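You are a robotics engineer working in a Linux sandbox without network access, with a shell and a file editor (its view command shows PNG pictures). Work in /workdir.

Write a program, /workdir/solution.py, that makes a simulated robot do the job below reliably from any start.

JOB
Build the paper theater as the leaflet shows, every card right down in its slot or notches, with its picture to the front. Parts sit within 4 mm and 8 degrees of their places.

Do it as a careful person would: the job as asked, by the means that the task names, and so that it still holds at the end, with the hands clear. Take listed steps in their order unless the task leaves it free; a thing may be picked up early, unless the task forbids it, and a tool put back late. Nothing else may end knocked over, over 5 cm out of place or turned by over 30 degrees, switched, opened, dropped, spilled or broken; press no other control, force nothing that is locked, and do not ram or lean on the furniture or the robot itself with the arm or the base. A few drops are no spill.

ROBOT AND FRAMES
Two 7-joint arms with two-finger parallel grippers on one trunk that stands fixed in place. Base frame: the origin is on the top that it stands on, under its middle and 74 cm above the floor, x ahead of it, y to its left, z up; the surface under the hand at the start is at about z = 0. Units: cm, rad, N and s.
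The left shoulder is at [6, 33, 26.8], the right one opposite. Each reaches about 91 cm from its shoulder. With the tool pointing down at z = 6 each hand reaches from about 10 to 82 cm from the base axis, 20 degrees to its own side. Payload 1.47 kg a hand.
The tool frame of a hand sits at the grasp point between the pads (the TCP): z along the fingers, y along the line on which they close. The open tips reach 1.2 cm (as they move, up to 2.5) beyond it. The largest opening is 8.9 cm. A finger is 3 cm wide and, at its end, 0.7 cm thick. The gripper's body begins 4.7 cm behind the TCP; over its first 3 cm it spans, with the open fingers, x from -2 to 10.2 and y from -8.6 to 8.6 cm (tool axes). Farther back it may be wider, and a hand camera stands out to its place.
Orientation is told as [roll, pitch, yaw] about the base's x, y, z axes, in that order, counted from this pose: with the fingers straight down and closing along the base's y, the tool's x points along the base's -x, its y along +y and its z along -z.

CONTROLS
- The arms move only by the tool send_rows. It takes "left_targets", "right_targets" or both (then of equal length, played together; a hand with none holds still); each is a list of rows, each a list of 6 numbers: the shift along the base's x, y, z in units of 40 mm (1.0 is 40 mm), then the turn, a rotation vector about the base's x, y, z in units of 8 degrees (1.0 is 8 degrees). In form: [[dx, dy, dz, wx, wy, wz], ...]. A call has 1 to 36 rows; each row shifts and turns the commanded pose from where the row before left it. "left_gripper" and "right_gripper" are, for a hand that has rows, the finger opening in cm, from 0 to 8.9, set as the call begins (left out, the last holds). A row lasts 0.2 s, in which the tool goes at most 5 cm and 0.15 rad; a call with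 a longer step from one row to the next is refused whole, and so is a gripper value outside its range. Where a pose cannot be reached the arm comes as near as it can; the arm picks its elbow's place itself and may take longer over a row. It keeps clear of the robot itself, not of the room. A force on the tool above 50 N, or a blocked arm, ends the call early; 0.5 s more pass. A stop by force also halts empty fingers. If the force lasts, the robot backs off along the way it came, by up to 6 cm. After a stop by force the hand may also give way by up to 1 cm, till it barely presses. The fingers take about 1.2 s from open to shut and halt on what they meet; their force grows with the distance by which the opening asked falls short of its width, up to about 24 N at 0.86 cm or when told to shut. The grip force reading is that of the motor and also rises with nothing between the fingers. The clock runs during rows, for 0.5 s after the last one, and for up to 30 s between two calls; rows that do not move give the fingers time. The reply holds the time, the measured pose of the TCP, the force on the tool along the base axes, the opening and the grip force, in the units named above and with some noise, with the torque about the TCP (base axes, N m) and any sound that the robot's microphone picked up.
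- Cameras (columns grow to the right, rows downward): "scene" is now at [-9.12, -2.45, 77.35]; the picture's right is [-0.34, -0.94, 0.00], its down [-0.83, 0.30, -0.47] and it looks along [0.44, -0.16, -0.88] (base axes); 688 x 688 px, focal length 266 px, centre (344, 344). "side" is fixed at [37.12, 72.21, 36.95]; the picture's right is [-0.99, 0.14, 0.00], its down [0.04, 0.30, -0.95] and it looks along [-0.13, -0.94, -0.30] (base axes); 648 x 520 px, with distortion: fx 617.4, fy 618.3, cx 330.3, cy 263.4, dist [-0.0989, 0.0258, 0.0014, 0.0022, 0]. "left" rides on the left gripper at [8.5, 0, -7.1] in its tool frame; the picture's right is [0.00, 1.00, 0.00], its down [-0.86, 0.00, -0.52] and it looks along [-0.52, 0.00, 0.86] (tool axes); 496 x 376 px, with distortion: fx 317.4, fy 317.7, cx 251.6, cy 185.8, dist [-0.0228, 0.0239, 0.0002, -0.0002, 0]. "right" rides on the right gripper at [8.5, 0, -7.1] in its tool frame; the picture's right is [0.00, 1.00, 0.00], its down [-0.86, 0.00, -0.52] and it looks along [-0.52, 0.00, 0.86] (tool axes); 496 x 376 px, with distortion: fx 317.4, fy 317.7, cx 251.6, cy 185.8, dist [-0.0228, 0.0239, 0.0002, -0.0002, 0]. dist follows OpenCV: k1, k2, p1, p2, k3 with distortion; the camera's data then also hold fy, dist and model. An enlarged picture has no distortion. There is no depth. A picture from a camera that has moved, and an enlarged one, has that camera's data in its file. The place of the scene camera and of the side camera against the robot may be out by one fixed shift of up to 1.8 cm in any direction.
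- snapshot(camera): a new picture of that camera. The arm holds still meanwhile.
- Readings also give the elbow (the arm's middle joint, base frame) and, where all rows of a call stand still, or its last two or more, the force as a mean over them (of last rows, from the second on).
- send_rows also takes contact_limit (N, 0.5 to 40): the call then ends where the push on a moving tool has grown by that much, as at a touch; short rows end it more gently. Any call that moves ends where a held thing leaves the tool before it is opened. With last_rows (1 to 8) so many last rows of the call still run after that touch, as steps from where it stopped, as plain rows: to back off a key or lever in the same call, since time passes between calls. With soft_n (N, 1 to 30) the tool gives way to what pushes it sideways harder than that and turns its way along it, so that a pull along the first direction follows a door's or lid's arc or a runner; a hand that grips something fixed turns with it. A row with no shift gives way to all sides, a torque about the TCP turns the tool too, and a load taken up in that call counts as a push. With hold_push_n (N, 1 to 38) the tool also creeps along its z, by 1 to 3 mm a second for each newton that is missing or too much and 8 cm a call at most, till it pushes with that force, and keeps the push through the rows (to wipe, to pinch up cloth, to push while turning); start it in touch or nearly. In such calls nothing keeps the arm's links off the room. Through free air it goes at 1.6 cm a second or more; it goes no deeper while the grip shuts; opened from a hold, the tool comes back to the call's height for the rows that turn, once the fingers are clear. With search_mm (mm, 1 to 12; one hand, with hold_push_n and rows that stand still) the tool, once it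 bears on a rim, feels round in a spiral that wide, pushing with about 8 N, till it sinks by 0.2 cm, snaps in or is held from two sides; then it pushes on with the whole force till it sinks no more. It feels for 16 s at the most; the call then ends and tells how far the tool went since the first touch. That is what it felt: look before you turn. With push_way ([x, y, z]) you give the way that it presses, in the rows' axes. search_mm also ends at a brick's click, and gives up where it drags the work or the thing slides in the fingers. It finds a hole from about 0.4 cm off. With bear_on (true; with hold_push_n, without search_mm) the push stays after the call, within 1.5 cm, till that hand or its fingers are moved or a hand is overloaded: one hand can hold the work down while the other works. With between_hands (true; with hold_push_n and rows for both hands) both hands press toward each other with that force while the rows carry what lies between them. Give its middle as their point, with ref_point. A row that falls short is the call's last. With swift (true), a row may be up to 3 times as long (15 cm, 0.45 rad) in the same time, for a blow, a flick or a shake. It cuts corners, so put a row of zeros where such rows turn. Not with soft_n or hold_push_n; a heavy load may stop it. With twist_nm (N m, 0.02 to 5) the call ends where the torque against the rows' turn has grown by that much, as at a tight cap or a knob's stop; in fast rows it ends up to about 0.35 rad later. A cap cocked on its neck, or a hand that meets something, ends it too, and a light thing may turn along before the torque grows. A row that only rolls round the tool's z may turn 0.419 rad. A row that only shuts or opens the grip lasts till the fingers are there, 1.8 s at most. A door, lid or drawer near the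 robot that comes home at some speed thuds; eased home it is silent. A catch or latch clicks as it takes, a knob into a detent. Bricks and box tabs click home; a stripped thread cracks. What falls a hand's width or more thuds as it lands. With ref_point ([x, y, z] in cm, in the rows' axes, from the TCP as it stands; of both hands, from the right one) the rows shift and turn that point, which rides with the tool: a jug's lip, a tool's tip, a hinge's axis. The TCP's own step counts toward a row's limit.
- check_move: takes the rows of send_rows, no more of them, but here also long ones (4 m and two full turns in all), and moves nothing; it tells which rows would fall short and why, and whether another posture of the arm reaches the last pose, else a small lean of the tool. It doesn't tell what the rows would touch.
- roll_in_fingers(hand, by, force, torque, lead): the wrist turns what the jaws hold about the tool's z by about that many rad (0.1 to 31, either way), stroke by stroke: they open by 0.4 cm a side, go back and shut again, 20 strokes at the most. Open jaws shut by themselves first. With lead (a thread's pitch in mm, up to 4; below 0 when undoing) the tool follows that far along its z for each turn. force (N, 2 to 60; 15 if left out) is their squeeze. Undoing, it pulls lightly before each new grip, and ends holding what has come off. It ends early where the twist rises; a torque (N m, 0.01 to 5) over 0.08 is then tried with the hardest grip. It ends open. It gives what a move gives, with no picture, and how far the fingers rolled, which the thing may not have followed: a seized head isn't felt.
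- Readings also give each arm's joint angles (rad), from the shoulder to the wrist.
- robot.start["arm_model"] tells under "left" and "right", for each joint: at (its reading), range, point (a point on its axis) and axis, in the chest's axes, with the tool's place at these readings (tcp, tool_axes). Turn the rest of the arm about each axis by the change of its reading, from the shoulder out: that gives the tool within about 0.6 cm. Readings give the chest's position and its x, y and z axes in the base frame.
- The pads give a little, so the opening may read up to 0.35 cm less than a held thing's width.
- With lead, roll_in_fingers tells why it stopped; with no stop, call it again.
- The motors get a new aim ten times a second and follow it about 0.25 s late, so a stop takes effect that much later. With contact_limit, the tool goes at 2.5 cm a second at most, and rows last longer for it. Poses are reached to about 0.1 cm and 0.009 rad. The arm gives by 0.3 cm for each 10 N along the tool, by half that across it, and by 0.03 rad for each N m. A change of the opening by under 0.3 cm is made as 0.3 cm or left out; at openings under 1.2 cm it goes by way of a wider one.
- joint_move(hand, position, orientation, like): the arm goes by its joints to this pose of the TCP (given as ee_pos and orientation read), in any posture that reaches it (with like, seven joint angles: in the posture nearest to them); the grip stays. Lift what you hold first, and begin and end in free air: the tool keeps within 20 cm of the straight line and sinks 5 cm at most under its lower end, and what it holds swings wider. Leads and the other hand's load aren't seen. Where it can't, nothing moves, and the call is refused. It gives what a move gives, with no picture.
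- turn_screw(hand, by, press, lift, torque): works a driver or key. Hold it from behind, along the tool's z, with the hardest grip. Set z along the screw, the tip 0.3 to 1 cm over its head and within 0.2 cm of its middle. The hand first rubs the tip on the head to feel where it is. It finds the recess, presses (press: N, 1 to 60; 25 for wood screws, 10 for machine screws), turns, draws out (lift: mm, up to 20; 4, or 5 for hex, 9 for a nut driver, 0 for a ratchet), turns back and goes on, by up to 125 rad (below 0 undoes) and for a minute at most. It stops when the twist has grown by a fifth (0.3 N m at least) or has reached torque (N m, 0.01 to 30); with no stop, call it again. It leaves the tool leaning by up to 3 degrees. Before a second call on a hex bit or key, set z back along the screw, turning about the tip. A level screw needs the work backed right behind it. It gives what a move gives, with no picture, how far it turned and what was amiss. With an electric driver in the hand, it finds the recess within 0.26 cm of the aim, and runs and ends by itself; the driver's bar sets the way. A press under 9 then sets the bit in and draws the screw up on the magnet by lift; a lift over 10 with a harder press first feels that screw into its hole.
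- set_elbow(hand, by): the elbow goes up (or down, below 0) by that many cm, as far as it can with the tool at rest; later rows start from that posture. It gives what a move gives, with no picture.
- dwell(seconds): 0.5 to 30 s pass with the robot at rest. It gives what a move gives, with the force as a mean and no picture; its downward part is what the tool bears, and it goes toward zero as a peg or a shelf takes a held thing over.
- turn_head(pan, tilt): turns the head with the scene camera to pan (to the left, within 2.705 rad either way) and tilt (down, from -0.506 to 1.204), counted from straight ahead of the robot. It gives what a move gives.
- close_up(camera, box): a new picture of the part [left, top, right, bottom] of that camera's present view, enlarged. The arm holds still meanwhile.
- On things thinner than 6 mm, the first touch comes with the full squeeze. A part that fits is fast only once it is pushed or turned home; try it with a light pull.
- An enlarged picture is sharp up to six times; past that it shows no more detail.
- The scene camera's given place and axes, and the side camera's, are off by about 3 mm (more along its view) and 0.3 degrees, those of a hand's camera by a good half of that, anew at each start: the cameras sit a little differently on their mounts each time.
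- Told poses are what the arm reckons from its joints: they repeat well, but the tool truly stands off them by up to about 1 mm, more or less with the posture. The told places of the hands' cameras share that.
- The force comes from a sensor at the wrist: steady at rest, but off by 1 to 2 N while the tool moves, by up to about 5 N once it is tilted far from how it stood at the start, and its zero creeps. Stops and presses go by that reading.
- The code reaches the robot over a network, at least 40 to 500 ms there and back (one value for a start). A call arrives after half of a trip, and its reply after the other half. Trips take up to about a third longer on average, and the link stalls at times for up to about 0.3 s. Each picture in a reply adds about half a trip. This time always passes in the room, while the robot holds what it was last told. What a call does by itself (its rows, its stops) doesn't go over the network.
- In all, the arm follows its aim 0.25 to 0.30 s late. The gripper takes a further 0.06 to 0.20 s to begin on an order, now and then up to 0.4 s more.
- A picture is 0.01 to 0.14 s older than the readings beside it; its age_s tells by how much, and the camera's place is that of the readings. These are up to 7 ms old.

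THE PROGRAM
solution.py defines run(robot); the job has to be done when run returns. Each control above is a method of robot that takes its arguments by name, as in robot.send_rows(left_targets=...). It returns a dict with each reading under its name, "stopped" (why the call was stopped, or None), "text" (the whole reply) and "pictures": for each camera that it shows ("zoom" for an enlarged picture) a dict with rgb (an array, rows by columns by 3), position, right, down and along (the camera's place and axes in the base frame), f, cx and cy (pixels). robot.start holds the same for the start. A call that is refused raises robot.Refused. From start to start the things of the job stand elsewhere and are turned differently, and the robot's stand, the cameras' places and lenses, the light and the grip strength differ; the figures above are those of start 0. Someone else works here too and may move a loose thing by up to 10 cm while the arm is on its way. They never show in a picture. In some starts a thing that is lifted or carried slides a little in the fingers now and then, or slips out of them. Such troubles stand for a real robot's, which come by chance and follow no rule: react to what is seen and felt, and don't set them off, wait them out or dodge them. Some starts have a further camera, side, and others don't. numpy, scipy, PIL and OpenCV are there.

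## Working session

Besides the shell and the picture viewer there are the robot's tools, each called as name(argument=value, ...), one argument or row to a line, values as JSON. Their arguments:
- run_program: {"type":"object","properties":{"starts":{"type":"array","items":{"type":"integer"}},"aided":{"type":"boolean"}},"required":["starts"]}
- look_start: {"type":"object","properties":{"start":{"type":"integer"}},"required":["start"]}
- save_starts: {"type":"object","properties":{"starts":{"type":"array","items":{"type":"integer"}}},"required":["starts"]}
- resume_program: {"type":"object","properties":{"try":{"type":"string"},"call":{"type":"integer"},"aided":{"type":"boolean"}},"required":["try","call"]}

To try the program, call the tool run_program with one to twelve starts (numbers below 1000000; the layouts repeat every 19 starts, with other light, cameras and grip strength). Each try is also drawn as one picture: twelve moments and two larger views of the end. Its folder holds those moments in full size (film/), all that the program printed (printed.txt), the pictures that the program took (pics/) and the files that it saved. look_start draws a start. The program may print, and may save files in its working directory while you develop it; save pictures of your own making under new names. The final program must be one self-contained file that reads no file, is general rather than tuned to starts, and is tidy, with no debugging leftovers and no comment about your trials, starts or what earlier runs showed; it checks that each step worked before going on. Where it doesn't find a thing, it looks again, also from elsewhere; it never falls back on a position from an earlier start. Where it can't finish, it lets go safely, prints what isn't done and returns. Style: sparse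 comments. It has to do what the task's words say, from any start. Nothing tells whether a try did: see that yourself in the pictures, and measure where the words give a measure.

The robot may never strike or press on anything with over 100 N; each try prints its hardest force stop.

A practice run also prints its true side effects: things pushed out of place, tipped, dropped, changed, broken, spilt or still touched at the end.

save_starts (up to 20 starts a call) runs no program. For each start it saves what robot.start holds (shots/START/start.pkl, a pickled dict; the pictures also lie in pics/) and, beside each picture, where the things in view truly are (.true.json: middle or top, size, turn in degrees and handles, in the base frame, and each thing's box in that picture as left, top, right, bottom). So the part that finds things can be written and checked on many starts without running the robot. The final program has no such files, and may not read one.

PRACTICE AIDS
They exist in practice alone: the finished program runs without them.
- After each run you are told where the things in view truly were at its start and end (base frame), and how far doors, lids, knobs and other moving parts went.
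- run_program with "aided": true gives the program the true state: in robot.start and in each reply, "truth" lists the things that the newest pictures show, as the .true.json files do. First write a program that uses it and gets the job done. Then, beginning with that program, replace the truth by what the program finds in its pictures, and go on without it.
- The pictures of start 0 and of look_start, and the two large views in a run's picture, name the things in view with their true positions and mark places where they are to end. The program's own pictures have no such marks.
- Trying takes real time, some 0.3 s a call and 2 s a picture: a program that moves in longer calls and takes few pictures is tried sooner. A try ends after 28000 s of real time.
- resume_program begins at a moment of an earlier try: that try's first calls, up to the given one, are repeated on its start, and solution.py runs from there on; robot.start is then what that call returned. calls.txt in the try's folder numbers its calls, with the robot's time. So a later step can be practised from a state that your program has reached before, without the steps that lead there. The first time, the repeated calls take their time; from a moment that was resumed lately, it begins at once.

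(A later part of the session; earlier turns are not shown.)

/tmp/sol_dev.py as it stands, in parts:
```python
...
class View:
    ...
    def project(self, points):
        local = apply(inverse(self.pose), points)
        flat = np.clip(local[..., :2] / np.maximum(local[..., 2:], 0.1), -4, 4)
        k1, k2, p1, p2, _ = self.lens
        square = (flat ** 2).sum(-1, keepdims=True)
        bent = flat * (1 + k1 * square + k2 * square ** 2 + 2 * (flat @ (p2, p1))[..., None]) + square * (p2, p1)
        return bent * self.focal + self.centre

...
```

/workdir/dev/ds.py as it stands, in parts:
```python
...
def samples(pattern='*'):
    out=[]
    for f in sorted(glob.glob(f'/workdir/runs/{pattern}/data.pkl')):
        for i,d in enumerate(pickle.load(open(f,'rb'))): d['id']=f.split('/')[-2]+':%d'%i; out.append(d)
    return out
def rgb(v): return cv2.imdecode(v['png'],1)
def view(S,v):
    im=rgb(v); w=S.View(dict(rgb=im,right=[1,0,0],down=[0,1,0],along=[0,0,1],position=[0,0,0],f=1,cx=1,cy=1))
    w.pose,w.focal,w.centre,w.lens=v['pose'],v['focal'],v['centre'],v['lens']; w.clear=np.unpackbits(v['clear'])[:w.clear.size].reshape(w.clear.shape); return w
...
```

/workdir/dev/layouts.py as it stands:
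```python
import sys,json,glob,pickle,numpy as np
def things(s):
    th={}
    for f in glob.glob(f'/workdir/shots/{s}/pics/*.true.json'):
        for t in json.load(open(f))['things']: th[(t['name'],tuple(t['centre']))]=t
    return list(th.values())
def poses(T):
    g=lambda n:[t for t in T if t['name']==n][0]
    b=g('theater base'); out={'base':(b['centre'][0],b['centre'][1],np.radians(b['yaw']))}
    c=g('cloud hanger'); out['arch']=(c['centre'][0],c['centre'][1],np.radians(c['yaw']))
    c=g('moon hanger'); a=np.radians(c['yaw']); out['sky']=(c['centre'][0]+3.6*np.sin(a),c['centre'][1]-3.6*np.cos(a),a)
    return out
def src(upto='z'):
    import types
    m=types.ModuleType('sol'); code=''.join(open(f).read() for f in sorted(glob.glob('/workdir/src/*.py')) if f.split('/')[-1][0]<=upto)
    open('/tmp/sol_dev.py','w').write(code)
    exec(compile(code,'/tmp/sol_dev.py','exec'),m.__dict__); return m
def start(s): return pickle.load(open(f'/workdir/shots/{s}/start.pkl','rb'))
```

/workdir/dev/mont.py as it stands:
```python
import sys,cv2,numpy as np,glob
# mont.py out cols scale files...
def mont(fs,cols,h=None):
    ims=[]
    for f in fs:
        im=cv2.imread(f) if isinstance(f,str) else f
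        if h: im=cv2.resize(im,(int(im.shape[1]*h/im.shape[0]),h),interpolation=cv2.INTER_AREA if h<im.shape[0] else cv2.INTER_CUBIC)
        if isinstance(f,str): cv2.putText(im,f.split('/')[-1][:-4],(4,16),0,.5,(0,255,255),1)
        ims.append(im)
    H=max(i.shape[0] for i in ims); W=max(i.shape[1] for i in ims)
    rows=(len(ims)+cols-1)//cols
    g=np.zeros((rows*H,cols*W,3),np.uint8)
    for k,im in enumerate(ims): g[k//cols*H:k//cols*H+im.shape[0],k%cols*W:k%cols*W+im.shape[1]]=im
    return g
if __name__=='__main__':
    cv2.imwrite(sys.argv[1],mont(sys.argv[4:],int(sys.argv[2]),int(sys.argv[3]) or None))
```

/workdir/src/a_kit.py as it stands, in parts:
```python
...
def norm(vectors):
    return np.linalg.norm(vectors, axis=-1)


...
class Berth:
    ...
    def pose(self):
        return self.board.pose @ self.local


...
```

```bash
cd /workdir && cat src/d_rig.py src/e_job.py
```

```text
# ---------------------------------------------------------------- the robot's controls

ROW_UNIT = np.repeat([4, deg(8)], 3)
ROW_GRAIN = np.repeat([0.01, 0.002], 3)


class Rig:
    """The robot's controls and readings in terms of poses."""

    def __init__(self, robot):
        self.robot = robot
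        self.state = dict(robot.start)
        self.aim = {hand: self.tool(hand) for hand in HANDS}
        self.head = None

    def call(self, control, **arguments):
        try:
            reply = getattr(self.robot, control)(**arguments)
        except self.robot.Refused as refusal:
            raise Trouble(f"{control} was refused: {refusal}") from refusal
        self.state.update(reply)
        return reply

    def tool(self, hand):
        pose = shift(*self.state[f"{hand}_ee_pos"])
        pose[:3, :3] = Rotation.from_euler("xyz", self.state[f"{hand}_orientation"]).as_matrix()
        return pose @ TOOL_DOWN

    def joints(self, hand):
        return np.array(self.state[f"{hand}_joint angles"])

    def opening(self, hand):
        return self.state[f"{hand}_opening"]

    def rows(self, hand, rows, opening=None, limit=None):
        """Sends rows; tells whether all of them were played."""
        for first in range(0, len(rows), 36):
            arguments = {f"{hand}_targets": np.asarray(rows[first:first + 36], float).tolist()}
            if opening is not None:
                arguments[f"{hand}_gripper"] = opening
            if limit is not None:
                arguments["contact_limit"] = limit
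            if self.call("send_rows", **arguments)["stopped"]:
                return False
        return True

    def settle(self, hand, aim):
        """Notes where the arm now aims, which its readings show only roughly; tells whether it is there."""
        off = inverse(aim) @ self.tool(hand)
        there = norm(off[:3, 3]) < 0.6 and norm(rotvec(off)) < 0.025
        self.aim[hand] = aim if there else self.tool(hand)
        return there

    def line(self, hand, poses, pace=2.5, limit=None, rest=0):
        """Goes straight from pose to pose, so many cm a row; tells whether it got through without a touch."""
        rows, passed = [], [self.aim[hand]]
        for end in poses:
            start = passed[-1]
            way, twist = end[:3, 3] - start[:3, 3], rotvec(end @ inverse(start))
            count = max(1, math.ceil(norm(way) / pace), math.ceil(norm(twist) / min(0.12, 0.06 * pace)))
            path = np.round(np.linspace(0, np.r_[way, twist], count + 1) / ROW_GRAIN) * ROW_GRAIN
            rows.extend(np.diff(path, axis=0) / ROW_UNIT)
            passed += [shift(*start[:3, 3]) @ nudge(move) @ shift(*-start[:3, 3]) @ start for move in path[1:]]
        if not self.rows(hand, rows + [np.zeros(6)] * rest, limit=limit):
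            tool = self.tool(hand)
            nearest = min(passed, key=lambda pose: norm((pose - tool)[:3, 3]) + 20 * norm(rotvec(inverse(pose) @ tool)))
            self.settle(hand, shift(z=tool[2, 3] - nearest[2, 3]) @ nearest)
            return False
        if not self.settle(hand, passed[-1]):
            raise OutOfReach(f"the {hand} arm fell short")
        return True

    def rise(self, hand, by, pace=2.5):
        """Lifts the tool as far as it will go."""
        with contextlib.suppress(OutOfReach):
            self.line(hand, [shift(z=by) @ self.aim[hand]], pace)

    def fingers(self, hand, opening):
        self.rows(hand, [np.zeros(6)] * 3, opening)

    def swing(self, hand, pose, posture):
        """Goes by the joints; tells whether it got there unhindered."""
        angles = Rotation.from_matrix((pose @ TOOL_DOWN)[:3, :3]).as_euler("xyz")
        reply = self.call("joint_move", hand=hand, position=pose[:3, 3].tolist(), orientation=angles.tolist(),
                          like=posture.tolist())
        return self.settle(hand, pose) and not reply["stopped"]

    def felt_a_drop(self):
        return "left the tool" in (self.state.get("stopped") or "")

    def snapshot(self, camera):
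        return View(self.call("snapshot", camera=camera)["pictures"][camera])

    def face_the_table(self):
        self.call("turn_head", pan=0.0, tilt=1.0)
        self.head = self.snapshot("scene")

    def close_up(self, points):
        """An enlarged scene picture that takes in some points."""
        pixels = self.head.project(points)
        size = np.array(self.head.rgb.shape[1::-1])
        half = np.clip(np.ptp(pixels, axis=0).max() / 2, size.min() / 12, size.min() / 2)
        middle = np.clip((pixels.min(0) + pixels.max(0)) / 2, half, size - half)
        box = np.round(np.r_[middle - half, middle + half]).astype(int).tolist()
        return View(self.call("close_up", camera="scene", box=box)["pictures"]["zoom"])


# ---------------------------------------------------------------- the job

WIDE_OPEN = 8.8
SEATED = 0.3
ATTEMPTS = 12
TABLE = ((30, -5), (24, 58))
SLOT_TRIES = [(0, 0), (0, 0.13), (0, -0.13), (0.25, 0.06), (-0.25, -0.06), (0, 0.26), (0, -0.26)]
NOTCH_TRIES = [(0, 0), (0.25, 0), (-0.25, 0), (0, 0.25), (0, -0.25)]


class Builder:
    def __init__(self, robot):
        self.rig = Rig(robot)
        self.base, self.holders, self.cards = make_kit()
        self.planner = Planner(robot.start, self.base, self.cards)
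        self.mount_error = {hand: np.eye(4) for hand in HANDS}
        self.head_error = {hand: np.eye(4) for hand in HANDS}
        self.shows = {hand: self.planner.show_stations(hand) for hand in HANDS}
        self.hand, self.card, self.hold, self.plan = None, None, None, None
        self.failed, self.misses, self.last_held = [], 0, None

    # ------------------------------------------------------------ getting about

    def load(self, hand):
        """Points of the card that a hand carries, in its tool frame."""
        if self.card is not None and hand == self.hand:
            return apply(self.hold, self.card.points[::5])
        return None

    def clear_upward(self, hand):
        """Lifts a hand, and what it holds, above the cards."""
        lowest = self.planner.gaps(hand, self.rig.joints(hand)[None], self.load(hand))[2][0]
        if lowest < CRUISE - 2:
            self.rig.rise(hand, CRUISE - lowest)

    def swing(self, hand, posture, halvings=2):
        """Goes by the joints; a refused move is halved, and in the end gone in a straight line."""
        pose = self.planner.arms[hand].tool_poses(posture[None])[0]
        try:
            return self.rig.swing(hand, pose, posture)
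        except Trouble:
            if not halvings:
                return self.rig.line(hand, [pose])
            return all(self.swing(hand, q, halvings - 1) for q in ((self.rig.joints(hand) + posture) / 2, posture))

    def travel(self, hand, posture):
        if np.abs(self.rig.joints(hand) - posture).max() < 0.03:
            return
        self.clear_upward(hand)
        for q in self.planner.route(hand, self.rig.joints(hand), posture, self.load(hand)):
            arrived = self.swing(hand, q)
            if self.load(hand) is not None:
                self.check_grip()
            if not (arrived or self.rig.felt_a_drop() and self.swing(hand, q)):
                raise OutOfReach(f"the {hand} arm was stopped on its way")

    def park(self, *hands):
        for hand in hands:
            if np.abs(self.rig.joints(hand) - PARKED).max() > 0.3:
                self.travel(hand, PARKED)

    def go(self, hand, station):
        self.park(other_hand(hand))
        self.travel(hand, station.posture)

    def descend(self, hand, pose, plumb=0.4):
        """Goes down to a pose in what should be free air; the last stretch is plumb, which settles the arm."""
        for _ in range(2):
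            if self.rig.line(hand, [shift(z=plumb) @ pose, pose], 0.5, 5, rest=1):
                return
            self.rig.rise(hand, 0.5)
        raise Trouble("the hand met something on its way down")

    # ------------------------------------------------------------ finding the boards

    def cards_on(self, board):
        return [(card, card.berth.local) for card in self.cards if card.berth and card.berth.board is board]

    def own_view(self, hand):
        """A hand camera's picture, without what the fingers and their card hide."""
        view, tool = self.rig.snapshot(hand), self.rig.tool(hand)
        view.pose = view.pose @ self.mount_error[hand]
        solids = hand_solids(tool, self.rig.opening(hand), 14)
        if self.load(hand) is not None:
            solids += card_solids(self.card, tool @ self.hold, lean=0)
        return view.behind(solids)

    def head_view(self, points, hand):
        """An enlarged picture from the head, placed as a hand's readings have it."""
        view = self.rig.close_up(apply(inverse(self.head_error[hand]), points))
        view.pose = self.head_error[hand] @ view.pose
        return view

    def search(self, view, board):
        """Looks for a board in a picture: anywhere at first, later round its last place."""
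        last, cards = board.pose, self.cards_on(board)
        fits = []
        for guess in board_guesses(view, board, *(TABLE if last is None else (last[:2, 3], (13, 13))), 3):
            for pose in (guess, guess @ turn(z=np.pi)):
                if last is not None and abs(wrap(yaw_of(pose) - yaw_of(last))) > 1.2:
                    continue
                fit = fit_board(view, board, pose, cards, 2)
                if fit.quality > 0.65 and fit.count > 70 and (last is not None or self.is_known_by_its_cards(view, fit, cards)):
                    fits.append(fit)
        if fits:
            best = max(fits, key=lambda fit: fit.quality + fit.count / 500)
            board.pose, board.just_found = levelled(best.pose), True
        return bool(fits)

    @staticmethod
    def is_known_by_its_cards(view, fit, cards):
        if not cards:
            return fit.quality > 0.8
        card, local = max(cards, key=lambda item: item[0].height)
        share, in_sight = tint_share(view, card, fit.pose @ local)
        return share > 0.45 and in_sight > 0.7

    def lookouts(self, near):
        """Pictures of the table, from the head and then from the hands."""
        for x, y in near:
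            yield self.head_view(corners((x - 24, x + 24, y - 30, y + 30, 0, 2)), HANDS[0])
        for x, y in near:
            for hand in sorted(HANDS, key=lambda hand: -y * self.planner.arms[hand].side):
                poses = [shift(x, y, 36) @ turn(z=yaw) @ shift(-12) @ TOOL_DOWN for yaw in np.radians([0, 60, -60, 180])]
                try:
                    self.go(hand, self.planner.best_station(hand, poses))
                except Trouble:
                    continue
                if self.load(hand) is None:
                    self.rig.fingers(hand, WIDE_OPEN)
                yield self.own_view(hand)

    def find(self, *boards):
        self.park(*HANDS)
        near = [board.pose[:2, 3] for board in boards if board.pose is not None]
        missing = list(boards)
        for view in self.lookouts(near or [(30, -5), (30, 25), (28, -38)]):
            missing = [board for board in missing if not self.search(view, board)]
            if not missing:
                return
        raise Trouble(f"the {missing[0].name} was not found")

    def look(self, hand, board):
        """Takes a board's pose anew from the hand above it."""
        view, last = self.own_view(hand), board.pose
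        for reach in (0, 1.5):
            fit = fit_board(view, board, last, self.cards_on(board), reach)
            if fit.quality > (0.7 if board.just_found or not reach else 0.85) and fit.count > 10:
                board.pose, board.just_found = levelled(fit.pose), False
                return
        raise Moved(board)

    # ------------------------------------------------------------ the cameras' errors

    def calibrate_mount(self, hand):
        """Turns the hand above the bare base, which shows how its camera truly sits."""
        base = self.base
        x, y = base.pose[:2, 3]
        poses = [shift(max(x, 20), y, 22) @ turn(z=yaw) @ TOOL_DOWN for yaw in np.radians([0, 90, 180, 270])]
        posture = self.planner.best_station(hand, poses).posture
        self.park(other_hand(hand))
        self.rig.fingers(hand, WIDE_OPEN)
        views = []
        for roll in (-2.3, -0.77, 0.77, 2.3):
            self.travel(hand, np.r_[posture[:6], roll])
            self.rig.rows(hand, [np.zeros(6)])
            views.append(self.own_view(hand))
        for view in views[::-1]:
            fits = [fit_board(view, base, base.pose @ turn(z=yaw), [], 3) for yaw in (0, np.pi)]
            error, fit = camera_fix(views, base, levelled(max(fits, key=lambda fit: fit.quality).pose))
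            if fit.quality > 0.8:
                self.mount_error[hand], base.pose = self.mount_error[hand] @ error, fit.pose
                return
        raise Moved(base)

    def base_from_head(self):
        """Where the head camera, as it is told to sit, sees the bare base."""
        self.park(*HANDS)
        view = self.rig.close_up(apply(self.base.pose, corners((-14, 14, -11, 11, 0, 2))))
        fit = fit_board(view, self.base, self.base.pose, [], 3)
        for _ in range(3):
            fit = refine(view, fit.pose, board_edges(self.base, view.eye(fit.pose)), WOOD, (1, 1, 1, 1e-3, 1e-3, 0.01))
        if fit.quality < 0.7:
            raise Moved(self.base)
        return fit.pose

    def calibrate(self, hand):
        """Ties a hand's camera and the head camera to that hand's readings."""
        before = self.base_from_head()
        self.calibrate_mount(hand)
        after = self.base_from_head()
        if norm(after[:2, 3] - before[:2, 3]) > 0.3 or norm(rotvec(inverse(before) @ after)) > 0.02:
            raise Moved(self.base)
        self.head_error[hand] = self.base.pose @ inverse(after)
        return True

    # ------------------------------------------------------------ one card

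    def check_grip(self):
        self.last_held = self.rig.tool(self.hand)[:3, 3]
        if self.rig.opening(self.hand) < 0.12:
            self.card.berth, self.card = None, None
            raise Trouble("the card has slipped out of the fingers")

    def shut_on(self, card, hand, hold, opening):
        self.rig.fingers(hand, 0)
        if self.rig.opening(hand) < 0.12:
            self.rig.fingers(hand, opening)
            raise Trouble("the fingers did not close on the card")
        self.hand, self.card, self.hold, self.misses = hand, card, hold, 0

    def pick(self, card):
        self.plan = plan = self.planner.plan(card, self.failed)
        hand, berth = plan.hand, card.berth
        self.rig.fingers(hand, pick_opening(card))
        self.go(hand, plan.pick)
        self.look(hand, berth.board)
        fingers_in = card.height - apply(inverse(plan.hold), corners(hand_boxes(0)[0]))[:, 2].min()
        self.descend(hand, berth.pose @ shift(z=fingers_in + 1) @ inverse(plan.hold))
        self.look(hand, berth.board)
        self.descend(hand, berth.pose @ inverse(plan.hold), fingers_in + 0.6)
        self.shut_on(card, hand, plan.hold, pick_opening(card))
        self.rig.rise(hand, berth.depth + 0.7, 0.4)
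        self.check_grip()
        card.berth = None
        self.clear_upward(hand)
        self.check_grip()

    def show(self):
        """Holds the card up to the head camera, if need be both ways round, to see how it sits in the fingers."""
        hand, card = self.hand, self.card
        before_and_after = [self.rig.joints(hand), self.plan.landing.station.posture]
        guesses = [(np.eye(4), 0.7, 0.08)] + [(shift(z=down) @ turn(y=angle), 1.6, 0.2)
                                              for down in (0, 1.2) for angle in (0, 0.3, -0.3)]
        for show in sorted(self.shows[hand], key=lambda show: norm(show.posture - before_and_after).sum()):
            self.go(hand, show)
            self.rig.rows(hand, [np.zeros(6)])
            self.check_grip()
            tool, fits = self.rig.tool(hand), []
            around = corners((-card.half_width - 3, card.half_width + 3, 0, 0, -3.5, card.height + 2))
            view = self.head_view(apply(tool @ self.hold, around), hand).behind(hand_solids(tool, 0.3))
            for guess, reach, swing in guesses:
                fits.append(fit_card(view, card, tool @ guess @ self.hold, reach, swing))
                if fits[-1].quality > 0.93:
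                    break
            fit = max(fits, key=lambda fit: fit.quality)
            if fit.quality > 0.75:
                self.hold = inverse(tool) @ self.unbiased(tool, fit.pose)
                return
        raise Trouble("the head camera does not make out the card in the fingers")

    def unbiased(self, tool, seen):
        """A card does not rise or creep level in the fingers: where it seems to, the head camera's place is corrected."""
        off = inverse(tool @ self.plan.hold) @ seen
        aside, _, rise = off[:3, 3]
        if max(abs(aside), abs(rise)) > 0.35 or norm(rotvec(off)) > 0.012:
            return seen
        correction = shift(*-seen[:3, :3] @ (0.6 * aside, 0, max(rise, 0)))
        self.head_error[self.hand] = correction @ self.head_error[self.hand]
        return correction @ seen

    def tool_for(self, pose):
        return pose @ inverse(self.hold)

    def height_above(self, pose):
        """How far the held card is above a pose."""
        return (inverse(pose) @ self.rig.tool(self.hand) @ self.hold)[2, 3]

    def slant(self, berth):
        """How a card leans as it enters: a long foot goes in by one corner, and the slot guides the rest."""
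        if not berth.is_slot or self.card.half_foot < 5:
            return np.eye(4)
        corner = math.copysign(self.card.half_foot, apply(inverse(self.hold), (1, 0, 0))[0])
        return shift(corner) @ turn(y=0.4 / corner) @ shift(-corner)

    def feed_in(self, berth, goal, early):
        """Pushes the card to a goal; where it lands on a rim, lifts it and tries a little aside."""
        hand, slant, rim = self.hand, self.slant(berth), berth.depth - early
        for aside in SLOT_TRIES if berth.is_slot else NOTCH_TRIES:
            def at(height, lean=np.eye(4)):
                return self.tool_for(goal @ shift(*aside, height) @ lean)

            if slant[2, 3]:
                self.rig.line(hand, [at(rim + 0.6, slant), at(rim - 0.55, slant)], 0.12, 3.5)
                if self.height_above(goal @ slant) < rim - 0.3:
                    self.rig.line(hand, [at(max(rim - 1, 0)), at(0 if early else -0.3)], 0.12, 8)
            else:
                self.rig.line(hand, [at(rim + 0.6), at(0 if early else -0.3)], 0.12, 8)
            self.check_grip()
            above = self.height_above(goal)
            if above < min(0.7, rim - 0.3):
                return above
            self.rig.rise(hand, max(rim + 0.9 + slant[2, 3] - above, 0.5), 0.5)
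            if above > rim + slant[2, 3] + 0.45:
                raise Trouble("the card has slid in the fingers")
        raise Trouble("the card does not go in")

    def place(self, landing):
        hand, card, berth, release = self.hand, self.card, landing.berth, landing.release
        self.go(hand, landing.station)
        self.rig.rows(hand, [np.zeros(6)])
        self.check_grip()
        self.look(hand, berth.board)
        early = release[2, 3]
        self.descend(hand, self.tool_for(berth.pose @ release @ shift(z=berth.depth - early + 1.2) @ self.slant(berth)))
        self.look(hand, berth.board)
        above = early + self.feed_in(berth, berth.pose @ release, early)
        self.rig.fingers(hand, RELEASE_OPENING)
        pushed_squarely = abs(inverse(self.hold)[0, 3]) < 5
        card.berth, card.home, self.card = berth, berth in card.seats and abs(above) < 0.25 and pushed_squarely, None
        self.rig.rise(hand, 3, 0.6)
        self.clear_upward(hand)

    def press_home(self, card):
        """Presses on a card's top with shut fingertips, and feels whether it is right down."""
        hand, hold, station = self.planner.press_plan(card, {hand: self.rig.joints(hand) for hand in HANDS})
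        self.rig.fingers(hand, 0)
        self.go(hand, station)
        self.look(hand, self.base)
        touching = card.berth.pose @ inverse(hold)
        self.descend(hand, shift(z=card.berth.depth + 0.6) @ touching)
        for force in (4, 10):
            self.rig.line(hand, [shift(z=-0.6) @ touching], 0.12, force)
            above = self.rig.tool(hand)[2, 3] - touching[2, 3]
            if above < 0.2:
                break
        self.rig.rise(hand, 2, 0.6)
        self.clear_upward(hand)
        if abs(above) > SEATED:
            card.berth = None
            raise Trouble("the card is not right down in its place")
        card.home = True
        return above

    def put_down(self, card):
        """Sets the held card in its seat, or in a holder if it does not go in as it is held."""
        seats = card.seats if self.misses < 2 else []
        landing = self.planner.landing(card, self.hand, self.hold, seats, card.rests)
        if landing.berth is None:
            raise Trouble("the card cannot be set down as it is held")
        if landing.berth is not self.plan.landing.berth:
            self.failed.append(self.plan)
        self.place(landing)

    def advance(self, card):
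        """Takes a card a stage nearer home from wherever it has got to; tells whether it is there."""
        if card.berth in card.seats:
            self.press_home(card)
            return True
        try:
            if self.card is None:
                if card.berth is None:
                    self.recover(card)
                else:
                    self.pick(card)
            self.show()
            self.put_down(card)
        except Moved:
            raise
        except Trouble as trouble:
            self.misses += 1
            if isinstance(trouble, OutOfReach):
                self.failed.append(self.plan)
            raise
        return card.home

    def recover(self, card):
        raise Trouble("the card has dropped")

    # ------------------------------------------------------------ the whole

    def persist(self, step, *arguments):
        """Repeats a step until it tells that it is through."""
        last = Trouble("it took too many attempts")
        for _ in range(ATTEMPTS):
            try:
                if step(*arguments):
                    return
            except Moved as moved:
                self.find(moved.board)
            except Trouble as trouble:
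                last = trouble
        raise last

    def prepare(self):
        self.park(*HANDS)
        self.rig.face_the_table()
        self.find(self.base, *self.holders)
        for hand in HANDS:
            self.persist(self.calibrate, hand)

    def build(self):
        self.prepare()
        for card in self.cards:
            self.failed = []
            self.persist(self.advance, card)

    def withdraw(self):
        for hand in HANDS:
            with contextlib.suppress(Trouble):
                self.park(hand)


def run(robot):
    builder = Builder(robot)
    try:
        builder.build()
    except Trouble as trouble:
        missing = ", ".join(card.name for card in builder.cards if not card.home)
        print(f"Not finished, because {trouble}. Not in place: {missing}.")
    builder.withdraw()
```

```bash
cd /workdir && cat dev/ds.py dev/t_fg.py dev/x_data.py dev/x_drop.py dev/mk.py dev/wrap.py dev/ed.py dev/brief.sh; ls runs
```

```text
import sys,glob,pickle,cv2,numpy as np
sys.path.insert(0,'/workdir/dev')
from layouts import *
from mont import mont
np.set_printoptions(precision=2,suppress=True,linewidth=220)
def samples(pattern='*'):
    out=[]
    for f in sorted(glob.glob(f'/workdir/runs/{pattern}/data.pkl')):
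        for i,d in enumerate(pickle.load(open(f,'rb'))): d['id']=f.split('/')[-2]+':%d'%i; out.append(d)
    return out
def rgb(v): return cv2.imdecode(v['png'],1)
def view(S,v):
    im=rgb(v); w=S.View(dict(rgb=im,right=[1,0,0],down=[0,1,0],along=[0,0,1],position=[0,0,0],f=1,cx=1,cy=1))
    w.pose,w.focal,w.centre,w.lens=v['pose'],v['focal'],v['centre'],v['lens']; w.clear=np.unpackbits(v['clear'])[:w.clear.size].reshape(w.clear.shape); return w
def world(S,d):
    base,H,C=S.make_kit(); st=pickle.loads(d['state']); B=dict(base=base,sky=H[0],arch=H[1])
    for k,v in st['boards'].items(): B[k].pose=v
    for c,(bo,pl) in zip(C,st['cards']): c.berth=None if bo=='loose' else min(c.seats+c.rests,key=lambda s:np.abs(s.local-pl).sum())
    return base,H,C,[c for c in C if c.name==d['card']][0]
if __name__=='__main__':
    D=samples(sys.argv[1]); ims=[]
    for d in D:
        print(d['id'],d['card'],d['truth'] and {k:d['truth'][k] for k in ('centre','yaw','tilt','foot_top_z')})
        vs=[cv2.resize(rgb(v)[:,:,::-1],(380,380) if i<2 else (380,288),interpolation=cv2.INTER_AREA) for i,v in enumerate(d['views'])]
        ims+=vs+[np.zeros((9,9,3),np.uint8)]*(5-len(vs))
    cv2.imwrite('/tmp/m.png',mont(ims,5))
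import sys,time; sys.path.insert(0,'/workdir/dev')
from ds import *
S=src('d'); D={d['id'][9:]:d for d in samples('01[78]*')}
ims=[]
for key in sys.argv[1:]:
    d=D[key]; base,H,C,card=world(S,d); P=S.Planner(d['start'],base,C)
    sph=np.vstack([S.MAST_SPHERES]+[P.arms[h].spheres(d['joints'][h][None])[0][:3] for h in S.HANDS])
    c=np.array(d['truth']['centre'])
    for v in d['views'][1:6]:
        w=view(S,v); t=time.time()
        s2=sph if 'k' in v else np.vstack([sph]+[P.arms[h].spheres(d['joints'][h][None])[0] for h in S.HANDS])
        depth,kinds=S.expected_scene(w,[base,*H],[(k,k.berth.pose) for k in C if k.berth],s2)
        pts=w.pose[:3,3]+S.sight_lines(w)*depth[...,None]; near=S.norm(pts[...,:2]-d['at'][:2])<26
        F=S.strangeness(w,kinds,near)
        im=w.rgb[::2,::2,::-1]; g=np.stack([np.clip(-F,0,1)*90+60*(F==0),60*(F==0)+np.clip(F,0,1)*255,60*(F==0)+np.clip(F,0,1)*255],-1)
        p=w.project(c)/2; r=int(7.5*w.focal[0]/S.norm(w.pose[:3,3]-c))
        ims+=[cv2.resize(cv2.getRectSubPix(a.astype(np.uint8),(2*r,2*r),tuple(map(float,p))),(185,185),interpolation=cv2.INTER_NEAREST) for a in (im,g)]
print(time.time()-t); cv2.imwrite('/tmp/m.png',mont(ims,10))

DATA = []
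def truth_card(b, card):
    key = 'notched rail' if 'rail' in card.name else card.name
    ts = [t for t in b.rig.state['truth'] if t['name'].startswith(key)]
    if 'rail' in card.name:
        other = [c for c in b.cards if 'rail' in c.name and c is not card][0]
        if other.berth: ts = [t for t in ts if norm(np.array(t['centre']) - apply(other.berth.pose, (0, 0, 1.7))) > 0.8]
    return ts[0] if ts else None
def shot(v): return dict(pose=v.pose, focal=v.focal, centre=v.centre, lens=v.lens, clear=np.packbits(v.clear), png=cv2.imencode('.png', v.rgb.astype(np.uint8))[1])
def capture(b, card, how):
    hand = b.hand; at = b.last_held; aim = np.r_[at[:2], 2]
    b.park(*HANDS)
    views = [shot(b.head_view(corners((-10, 55, -55, 50, 0, 0)), hand))]
    t = truth_card(b, card)
    views.append(shot(b.head_view(aim + corners((-20, 20, -20, 20, 0, 0)), hand)))
    t = truth_card(b, card) or t; joints = {h: b.rig.joints(h) for h in HANDS}
    h = 'left' if aim[1] > 0 else 'right'
    b.rig.fingers(h, WIDE_OPEN)
    for k, az in enumerate((0, 90, 180, 270, 315, 200, 60)):
        st = b.planner.view_station(h, np.array(t['centre']) if t and k > 3 else aim, deg(az))
        if st.cost > TOO_COSTLY: print('no view', az); continue
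        try: b.go(h, st)
        except Trouble: continue
        b.rig.rows(h, [np.zeros(6)]); views.append(dict(shot(b.own_view(h)), k=k)); t = truth_card(b, card) or t
    print('DROP', how, card.name, 'at', at, '->', t and (t['centre'], t['yaw'], t['tilt'], t['foot_top_z']), len(views))
    DATA.append(dict(card=card.name, how=how, at=at, truth=t, views=views, state=snapshot_state(b), joints=joints, start={k: PX.start[k] for k in ('arm_model', 'chest position', 'chest axes')}))
    pickle.dump(DATA, open('data.pkl', 'wb'))
def recover(self, card):
    STATES[PX.n] = snapshot_state(self); print('  drop state #%d' % PX.n)
    capture(self, card, 'slip'); card.home = True
    raise Trouble('skipped')
Builder.recover = recover

RNG = np.random.default_rng()
def let_slip(b, toward=None):
    h = b.hand; row = np.zeros(6)
    if toward is not None:
        way = toward[:3, 3] - b.rig.tool(h)[:3, 3]; row[:3] = way / max(norm(way), 8) * RNG.uniform(1, 3.5) / 4
    b.rig.rows(h, [row] * 3, 0.62); b.rig.aim[h] = b.rig.tool(h)
    b.rig.rows(h, [np.zeros(6)] * 3); b.rig.fingers(h, 0)
    b.check_grip()
def maybe_drop(b, stage, posture=None):
    if b.card is None or DROPS.get(b.card.name, (None,))[0] != stage: return
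    _, f = DROPS.pop(b.card.name); h = b.hand; print('  HARNESS drop', stage, '%.2f' % f)
    if stage == 'lift':
        lowest = b.planner.gaps(h, b.rig.joints(h)[None], b.load(h))[2][0]
        b.rig.rise(h, (CRUISE - lowest) * (0.45 + 0.55 * f)); return let_slip(b)
    q = b.rig.joints(h); arm = b.planner.arms[h]
    _travel(b, h, q + f * (posture - q)); let_slip(b, arm.tool_poses((q + min(f + 0.2, 1) * (posture - q))[None])[0])
_travel, _clear = Builder.travel, Builder.clear_upward
def travel(self, hand, posture):
    if self.load(hand) is not None:
        maybe_drop(self, 'show' if any(s.posture is posture for s in self.shows[hand]) else 'base', posture)
    return _travel(self, hand, posture)
def clear_upward(self, hand):
    if self.load(hand) is not None: maybe_drop(self, 'lift')
    return _clear(self, hand)
Builder.travel, Builder.clear_upward = travel, clear_upward
NAMES = [c.name for c in make_kit()[2]]
def random_drops(names, p=(0.4, 0.3, 0.3)): return {n: (RNG.choice(['lift', 'show', 'base'], p=p), RNG.uniform(0, 1)) for n in names}
DROPS = {}
#!/usr/bin/env python3
# mk.py [final] [cards=0,1] [resume=run:call] [extra=file]
import sys,glob,pickle,base64
code=''.join(open(f).read() for f in sorted(glob.glob('/workdir/src/*.py')))
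a=dict(x.split('=') if '=' in x else (x,1) for x in sys.argv[1:])
if 'final' not in a:
    code+=open('/workdir/dev/wrap.py').read()
    if 'cards' in a: code+="DEV['cards']=[%s]\n"%a['cards']
    if 'resume' in a:
        run,call=a['resume'].split(':'); d=pickle.load(open(glob.glob(f'/workdir/runs/{run}*/log.pkl')[0],'rb'))
        code+="DEV['resume']=%r\nDEV['start']=%r\n"%(base64.b64encode(d['states'][int(call)]),base64.b64encode(pickle.dumps({k:d['start'][k] for k in ('arm_model',)})))
    if 'extra' in a: code+=open(a['extra']).read()
compile(code,'solution.py','exec'); open('/workdir/solution.py','w').write(code); print(len(code.splitlines()),'lines')


# ======== development wrapper (not part of the final program)
import pickle, traceback, time, base64
np.set_printoptions(precision=3, suppress=True, linewidth=220)
DEV = dict(cards=None, resume=None, extra=None)
class Proxy:
    def __init__(s, robot):
        s._r = robot; s.start = robot.start; s.Refused = robot.Refused; s.log = []; s.t = 0; s.truth = {}; s.n = 0; s.npic = 0
    def __getattr__(s, name):
        def f(**k):
            s.n += 1
            try: r = getattr(s._r, name)(**k)
            except s.Refused as e:
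                print('   REFUSED #%d' % s.n, name, k.get('hand'), np.round(k.get('like', 0), 2), e); s.log.append((s.n, name, k, {'refused': str(e)})); raise
            s.t = r.get('t', s.t)
            s.npic += len(r.get('pictures') or {})
            slim = {a: b for a, b in r.items() if a != 'pictures'}
            slim['pictures'] = {c: {a: b for a, b in p.items() if a != 'rgb'} for c, p in (r.get('pictures') or {}).items()}
            s.log.append((s.n, name, k, slim))
            if r.get('stopped') and 'as much as was asked' not in r['stopped']: print('   STOP #%d' % s.n, name, r['stopped'][:200])
            for key in r:
                if 'out of reach' in key: print('   SHORT #%d' % s.n, r[key][:150])
                if 'sound' in key or 'hear' in key: print('   SOUND #%d' % s.n, key, r[key])
            return r
        return f
def boards(b): return dict(base=b.base, sky=b.holders[0], arch=b.holders[1])
def fp(p): return '(%.2f %.2f %.2f°)' % (p[0, 3], p[1, 3], math.degrees(yaw_of(p)))
def wrap_method(cls, name, after):
    orig = getattr(cls, name)
    def f(self, *a, **k):
        try: r = orig(self, *a, **k)
        except Exception as e:
            if not hasattr(e, 'told'): e.told = 1; print('   ! #%d %s: %s %s' % (PX.n, name, type(e).__name__, e))
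            raise
        if after: after(self, r, *a, **k)
        return r
    setattr(cls, name, f)
_fit_board, _fit_card, _camera_fix = fit_board, fit_card, camera_fix
LAST = {}; FITS = []
def fit_board(view, board, pose, cards, reach):
    r = _fit_board(view, board, pose, cards, reach); LAST['b'] = (r, inverse(pose) @ r.pose, reach)
    FITS.append(('board', PX.npic, [k for k, b in boards(BD).items() if b is board][0], view.pose, pose, [(c.name, l) for c, l in cards], reach, tuple(r), np.packbits(view.clear))); return r
def fit_card(view, card, pose, *a, **k):
    r = _fit_card(view, card, pose, *a, **k); LAST['c'] = r if LAST.get('cn') != PX.n or r.quality > LAST['c'].quality else LAST['c']; LAST['cn'] = PX.n
    FITS.append(('card', PX.npic, card.name, view.pose, pose, a, k, tuple(r), np.packbits(view.clear))); return r
def camera_fix(*a):
    r = _camera_fix(*a); print('  camera_fix', r[0][:3, 3], rotvec(r[0]) * 1000, fp(r[1].pose), 'q%.2f n%d' % r[1][1:]); return r
def _look(self, r, hand, board, *a, **k):
    f, d, reach = LAST['b']; print('  #%d look %s q%.2f n%d reach %g d%s' % (PX.n, fp(board.pose), f.quality, f.count, reach, fp(d)))
def _show(self, r, *a):
    d = inverse(self.plan.hold) @ self.hold; print('  #%d show q%.2f d' % (PX.n, LAST['c'].quality), d[[0, 2], 3], '%.2f°' % math.degrees(rotvec(d)[1]), 'raw', np.round((inverse(self.rig.tool(self.hand) @ self.plan.hold) @ LAST['c'].pose)[[0, 2], 3], 2))
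def _plan(self, p, card, *a):
    LAST['hold'] = p.hold; t = inverse(p.hold)
    print('== %s #%d t%.0f %s cost %.1f lean %.0f u %.1f' % (card.name, PX.n, PX.t, p.hand, p.cost, math.degrees(math.atan2(-t[0, 2], -t[2, 2])), t[0, 3]))
    STATES[PX.n] = snapshot_state(BD)
STATES = {}
def snapshot_state(b):
    return pickle.dumps(dict(boards={k: v.pose for k, v in boards(b).items()}, cards=[('base' if c.berth in c.seats else 'holder' if c.berth else 'loose', c.berth.local if c.berth else None) for c in b.cards], mount=b.mount_error, head=b.head_error,
        extra={k: getattr(b, k) for k in SAVED if hasattr(b, k)}, headview={k: (v if k not in ('rgb', 'clear') else None) for k, v in b.rig.head.__dict__.items()}))
SAVED = ('last_held',)
def restore_state(b, blob):
    d = pickle.loads(base64.b64decode(blob))
    for k, v in d['boards'].items(): boards(b)[k].pose = v
    for c, (bo, pl) in zip(b.cards, d['cards']): c.berth, c.home = (None if bo == 'loose' else min(c.seats + c.rests, key=lambda s: np.abs(s.local - pl).sum())), bo == 'base'
    b.mount_error, b.head_error = d['mount'], d['head']; b.__dict__.update(d.get('extra', {}))
    b.rig.head = View(PX.start['pictures']['scene']); b.rig.head.__dict__.update({k: v for k, v in d['headview'].items() if v is not None})
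_line = Rig.line
def line(self, hand, poses, pace=2.5, limit=None, rest=0):
    r = _line(self, hand, poses, pace, limit, rest)
    if pace < 0.3 or not r:
        hold = BD.hold if BD.card is not None else np.eye(4)
        e = inverse(poses[-1] @ hold) @ self.tool(hand) @ hold
        print('    #%d line %s z%.2f err' % (PX.n, 'ok  ' if r else 'STOP', (self.tool(hand) @ hold)[2, 3]), np.round(e[:3, 3], 2), np.round(rotvec(e) * 1000), 'F', self.state[hand + '_ft_force'], self.opening(hand), limit)
    return r
Rig.line = line
_swing = Rig.swing
def swing(self, hand, pose, posture):
    r = _swing(self, hand, pose, posture); d = self.joints(hand) - posture
    if np.abs(d).max() > 0.4: print('    #%d swing posture off' % PX.n, d)
    return r
Rig.swing = swing
wrap_method(Builder, 'look', _look); wrap_method(Builder, 'show', _show); wrap_method(Planner, 'plan', _plan)
wrap_method(Builder, 'search', lambda s, r, v, b: r and print('  #%d found' % PX.n, b.name, fp(b.pose)))
wrap_method(Builder, 'calibrate', lambda s, r, h: print('  head', h, apply(s.head_error[h], (15, 0, 29)) - (15, 0, 29), rotvec(s.head_error[h]) * 1000))
for _n in ('advance', 'calibrate_mount', 'find'): wrap_method(Builder, _n, None)
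wrap_method(Builder, 'feed_in', lambda s, r, *a: print('  fed %.2f' % r))
wrap_method(Builder, 'press_home', lambda s, r, *a: print('  pressed %.2f' % r))
wrap_method(Planner, 'press_plan', lambda s, r, *a: print('  press with', r[0], 'yaw %.0f cost %.1f' % (math.degrees(yaw_of(inverse(r[1]) @ TOOL_DOWN)), r[2].cost)))
def report(truth):
    b = [t for t in truth if t['name'] == 'theater base']
    if not b: return print('NO BASE IN TRUTH')
    pose = planar(*b[0]['centre'][:2], deg(b[0]['yaw'])); out = []; bad = 0
    mine = BD.base.pose
    if mine is not None and abs(wrap(yaw_of(mine) - yaw_of(pose))) < deg(0.7) and norm((mine - pose)[:2, 3]) < 0.15: pose = planar(*b[0]['centre'][:2], yaw_of(mine))
    for c in BD.cards:
        want = apply(c.seats[0].local, (0, 0, c.height / 2)); key = 'notched rail' if 'rail' in c.name else c.name
        ts = [t for t in truth if t['name'].startswith(key)]
        if not ts: out.append(c.name + ' ?'); continue
        t = min(ts, key=lambda t: norm(apply(inverse(pose), t['centre']) - want)); e = apply(inverse(pose), t['centre']) - want
        a = math.degrees(wrap(deg(t['yaw']) - yaw_of(pose @ c.seats[0].local))); a = (a + 90) % 180 - 90 if 'rail' in c.name else a
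        ok = norm(e) < 0.4 and abs(a) < 8 and t['tilt'] < 8; bad += not ok
        out.append('%s%s %.2f %.2f %.2f y%.0f t%d' % ('' if ok else 'BAD ', c.name.split()[0], *e, a, t['tilt']))
    print('TRUTH bad=%d:' % bad, ' | '.join(out))
_init = Builder.__init__
def init(self, robot):
    global BD
    _init(self, robot); BD = self
    if DEV['resume']:
        restore_state(self, DEV['resume']); self.prepare = lambda: None
Builder.__init__ = init
_advance = Builder.advance
def advance(self, card):
    if card.home or (DEV['cards'] is not None and self.cards.index(card) not in DEV['cards']): return True
    r = _advance(self, card)
    if r and DEV['extra']: DEV['extra'](self, card)
    return r
Builder.advance = advance
_run = run
def run(robot):
    global PX
    PX = Proxy(robot)
    if DEV['resume'] and 'arm_model' not in robot.start: PX.start = {**pickle.loads(base64.b64decode(DEV['start'])), **{k: v for k, v in robot.start.items() if k != 'pictures'}}
    if DEV['resume']: PX.start = dict(PX.start); PX.start['pictures'] = {'scene': dict(rgb=np.zeros((688, 688, 3), np.uint8), right=[1,0,0], down=[0,1,0], along=[0,0,1], position=[0,0,0], f=1, cx=1, cy=1)}
    t0 = time.process_time(); import sys; out = sys.stdout; sys.stdout = open('log.txt', 'w', buffering=1)
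    try: _run(PX)
    except Trouble as e: print('GAVE UP', e)
    except Exception: traceback.print_exc(file=__import__('sys').stdout)
    finally:
        try:
            BD.head_view(apply(BD.base.pose, corners((-12, 12, -10, 10, 0, 17))), 'left')
            if 'truth' in BD.rig.state: report(BD.rig.state['truth'])
        except Exception: traceback.print_exc(file=__import__('sys').stdout)
        print('END t%.0f calls %d pics %d cpu %.0f' % (PX.t, PX.n, PX.npic, time.process_time() - t0))
        sys.stdout = out; print(' '.join(l[:60].strip() for l in open('log.txt') if l.startswith(('TRUTH bad', 'Not fin', 'Traceback', 'END')))[:200])
        pickle.dump(dict(log=PX.log, states=STATES, fits=FITS, start={k: v for k, v in PX.start.items() if k != 'pictures'}), open('log.pkl', 'wb'))
def sub(path, old, new, n=1):
    path='/workdir/src/'+path if not path.startswith('/') else path
    s=open(path).read(); assert s.count(old)==n,(path,old,s.count(old)); open(path,'w').write(s.replace(old,new))
def between(path, a, b, new):
    path='/workdir/src/'+path if not path.startswith('/') else path
    s=open(path).read(); i=s.index(a); j=s.index(b,i+1) if b else len(s); open(path,'w').write(s[:i]+new+s[j:])
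#!/bin/bash
d=$(ls -d /workdir/runs/$1* | head -1); f=$d/log.txt; [ -f $f ] || f=$d/printed.txt
grep -v -E '^\s+(File|return|try:|self\.|r = |~|\^|Builder|above|raise|if not|like)|look .*reach 0|^Traceback|^$|^\.$' $f | cut -c1-${2:-170}
002_start8
003_start8
004_start11
005_start11
006_start11
007_start11
008_start11
009_start0
009_start3
009_start4
009_start5
010_start4
011_start5
012_start4
013_start3
013_start4
013_start5
013_start8
014_start11
014_start3
014_start4
014_start8
015_start11
016_start11
017_start13
017_start18
017_start3
017_start4
017_start6
017_start8
018_start20
018_start21
018_start24
018_start26
018_start27
018_start28
018_start29
018_start31
```

```bash
cd /workdir && mkdir -p bak && cp -r src bak/src_v4 && python3 dev/mk.py final
```

```text
1468 lines
```

run_program(
  starts=[45],
)

```text
start 45: the program ran to its end; ended at 376 s after 180 calls; force stops 0; side effects: none; picture: runs/019_start45/film.png
truly, at the start (base frame, cm): theater base middle [37.5, 4.9, 1.1], turned 109.0 degrees; night sky card middle [31.7, -21.2, 7.5], turned -68.0 degrees; hill card middle [41.7, 30.9, 4.3], turned -90.0 degrees; pine tree card middle [26.7, -28.8, 5.2], turned -68.0 degrees; cottage card middle [34.5, 26.9, 4.4], turned -90.0 degrees; hedgehog card middle [23.2, -20.0, 3.2], turned -68.0 degrees; toadstool card middle [34.5, 35.9, 3.6], turned -90.0 degrees; fence card middle [18.1, -26.7, 2.4], turned -68.0 degrees; stage arch middle [45.6, 30.9, 7.5], turned -90.0 degrees; notched rail middle [30.9, 30.9, 2.2], turned -90.0 degrees; notched rail middle [21.5, -25.3, 2.2], turned -68.0 degrees; moon hanger middle [28.1, -22.6, 4.0], turned -68.0 degrees; cloud hanger middle [38.1, 30.9, 3.3], turned -90.0 degrees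; mini mister middle [38.3, 48.5, 4.1], turned -90.0 degrees; card holder middle [38.1, 30.9, 0.9], turned -90.0 degrees; leaflet middle [60.1, -5.6, 13.3], turned -92.0 degrees
truly, at the end (base frame, cm): theater base middle [37.6, 4.9, 1.1], turned 109.0 degrees; night sky card middle [31.9, 3.0, 7.7], turned 109.0 degrees; hill card middle [34.2, 3.7, 4.5], turned 109.0 degrees; pine tree card middle [37.9, 0.2, 5.3], turned 109.0 degrees; cottage card middle [35.4, 7.7, 4.6], turned 109.0 degrees; hedgehog card middle [21.2, -20.9, 3.1], turned -68.0 degrees; toadstool card middle [34.5, 35.9, 3.6], turned -90.0 degrees; fence card middle [18.1, -26.7, 2.4], turned -68.0 degrees; stage arch middle [45.6, 30.9, 7.5], turned -90.0 degrees; notched rail middle [30.9, 30.9, 2.2], turned -90.0 degrees; notched rail middle [21.4, -25.4, 2.2], turned -68.0 degrees; moon hanger middle [28.1, -22.6, 4.0], turned -68.0 degrees; cloud hanger middle [38.1, 30.9, 3.3], turned -90.0 degrees; heart page middle [13.8, -70.3, 1.5], turned -88.0 degrees; dauber cap middle [24.3, 62.5, 1.0], turned 90.0 degrees; dauber cap middle [24.3, 55.5, 1.0], turned 90.0 degrees
Not finished, because the card has dropped. Not in place: hedgehog, toadstool, fence, stage arch, left rail, right rail, moon hanger, cloud hanger.
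```

```bash
cd /workdir && export OMP_NUM_THREADS=1 OPENBLAS_NUM_THREADS=1 && cat > /tmp/l.py <<'E'
import sys; sys.path.insert(0,'/workdir/dev')
from ds import *
S=src('d'); D=samples('01[78]*'); ims=[]
for d in D:
    t=d['truth']; print(d['id'][9:],d['card'],np.round(d['at'],0),t and (t['centre'],t['yaw'],t['tilt'],t['foot_top_z']),len(d['views']))
    if d['card']=='hedgehog' or (d['card'].endswith('rail') and 2<t['centre'][2]<2.6 and t['tilt']>60):
        c=np.array(t['centre'])
        for v in d['views'][1:6]:
            w=view(S,v); p=w.project(c); r=int(7*w.focal[0]/S.norm(w.pose[:3,3]-c))
            ims.append(cv2.resize(cv2.getRectSubPix(w.rgb[:,:,::-1].astype(np.uint8),(2*r,2*r),tuple(map(float,p))),(220,220)))
cv2.imwrite('/tmp/m.png',mont(ims,5))
E
python3 /tmp/l.py
```

```text
3:0 toadstool [15.  9. 29.] ([21.2, -2.7, 0.2], -157.0, 90, [0.0, 0.3]) 5
3:1 right rail [ 29. -24.  18.] ([29.0, -23.8, 2.2], -97.0, 0, [0.5, 3.9]) 5
3:2 moon hanger [ 36. -25.  25.] ([33.5, -30.3, 2.9], -72.0, 90, [0.7, 5.0]) 5
4:0 cloud hanger [ 55. -17.  35.] ([27.5, 27.8, 3.4], -104.0, 4, [0.5, 6.2]) 5
20:0 cottage [25. 22. 26.] ([23.6, 27.2, 3.4], -77.0, 79, [-0.4, 7.2]) 9
21:0 hedgehog [15. -9. 29.] ([9.7, -6.1, 0.2], -126.0, 90, [0.0, 0.3]) 9
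21:1 toadstool [32. 31. 18.] ([31.5, 30.6, 3.6], -90.0, 0, [0.5, 6.8]) 9
21:2 fence [ 29. -28.  22.] ([28.9, -28.4, 2.4], -101.0, 0, [0.5, 4.2]) 9
21:3 right rail [ 32. -29.  21.] ([32.4, -28.9, 2.2], -101.0, 0, [0.5, 3.9]) 9
21:4 moon hanger [ 39. -30.  21.] ([39.3, -30.4, 4.0], -101.0, 2, [0.4, 7.5]) 9
21:5 cloud hanger [18. 10. 28.] ([18.4, 9.1, 0.2], 176.0, 90, [0.0, 0.3]) 9
24:0 hill [36. 18. 17.] ([36.1, 26.7, 4.3], -88.0, 0, [0.5, 8.0]) 9
24:1 pine tree [ 27. -34.  28.] ([28.0, -30.1, 3.9], -103.0, 57, [-0.9, 8.7]) 9
27:0 hill [30. 30. 18.] ([27.1, 21.4, 4.3], -106.0, 0, [0.5, 8.0]) 9
27:1 hedgehog [ 20. -11.  28.] ([19.2, -9.3, 2.4], -127.0, 90, [2.2, 2.5]) 9
27:2 toadstool [21. 26. 17.] ([21.3, 27.2, 3.6], -107.0, 0, [0.5, 6.8]) 9
27:3 fence [28. -8.  6.] ([25.2, -8.9, 3.8], 24.0, 9, [0.7, 6.8]) 9
27:4 left rail [22. -2. 25.] ([24.4, -1.2, 2.4], -156.0, 90, [2.2, 2.5]) 9
27:5 right rail [28. -4. 26.] ([24.4, -1.2, 2.4], -156.0, 90, [2.2, 2.5]) 9
27:6 moon hanger [ 20. -11.  28.] ([23.5, -9.4, 15.2], -121.0, 90, [15.0, 15.3]) 9
27:7 cloud hanger [18. 18. 25.] ([17.0, 18.7, 2.0], -146.0, 90, [1.8, 2.1]) 9
28:0 hill [25.  5. 27.] ([26.4, 14.8, 1.2], -127.0, 86, [-0.1, 2.4]) 9
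28:1 pine tree [34. -3. 30.] ([24.5, -10.9, 0.2], 166.0, 90, [0.0, 0.3]) 9
28:2 cottage [26. 28. 22.] ([25.8, 27.5, 4.4], -94.0, 0, [0.5, 8.2]) 9
28:3 hedgehog [36.  1. 26.] ([33.9, 3.7, 2.4], -165.0, 90, [2.2, 2.5]) 9
28:4 toadstool [27. 38.  9.] ([26.4, 37.2, 3.6], -94.0, 0, [0.5, 6.8]) 9
29:0 cottage [20. 14. 28.] ([15.8, 14.7, 0.2], -80.0, 90, [0.0, 0.3]) 9
29:1 hedgehog [33. -3. 26.] ([28.6, 0.2, 2.4], 4.0, 90, [2.2, 2.5]) 9
29:2 toadstool [17. 12. 28.] ([18.2, 4.9, 0.2], -34.0, 90, [0.0, 0.3]) 9
29:3 fence [ 25. -18.  26.] ([26.7, -20.2, 1.9], -95.0, 0, [0.0, 3.7]) 9
29:4 right rail [ 35. -25.  16.] ([34.6, -24.8, 2.2], -91.0, 0, [0.5, 3.9]) 9
29:5 moon hanger [ 42. -25.  22.] ([41.6, -24.8, 4.0], -91.0, 3, [0.4, 7.5]) 9
29:6 cloud hanger [31.  2. 27.] ([23.4, 1.3, 2.8], 56.0, 0, [0.0, 5.7]) 9
31:0 night sky [ 28. -16.  29.] ([21.1, -14.8, 2.6], -98.0, 111, [0.0, 5.3]) 9
31:1 toadstool [23.  6. 25.] ([26.0, 11.4, 0.2], 28.0, 90, [0.0, 0.3]) 9
31:2 stage arch [19.  9. 30.] ([8.9, 3.7, 2.8], -59.0, 68, [0.0, 5.6]) 9
31:3 left rail [15. 10. 28.] ([13.8, 6.8, 0.8], -61.0, 69, [0.0, 1.5]) 9
31:4 right rail [ 28. -31.  17.] ([14.2, 7.0, 0.7], -62.0, 72, [0.0, 1.3]) 9
31:5 moon hanger [ 35. -31.  22.] ([35.1, -31.2, 4.0], -91.0, 0, [0.4, 7.5]) 9
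31:6 cloud hanger [29. 27. 18.] ([29.5, 26.2, 3.3], -93.0, 0, [0.5, 6.2]) 9
```

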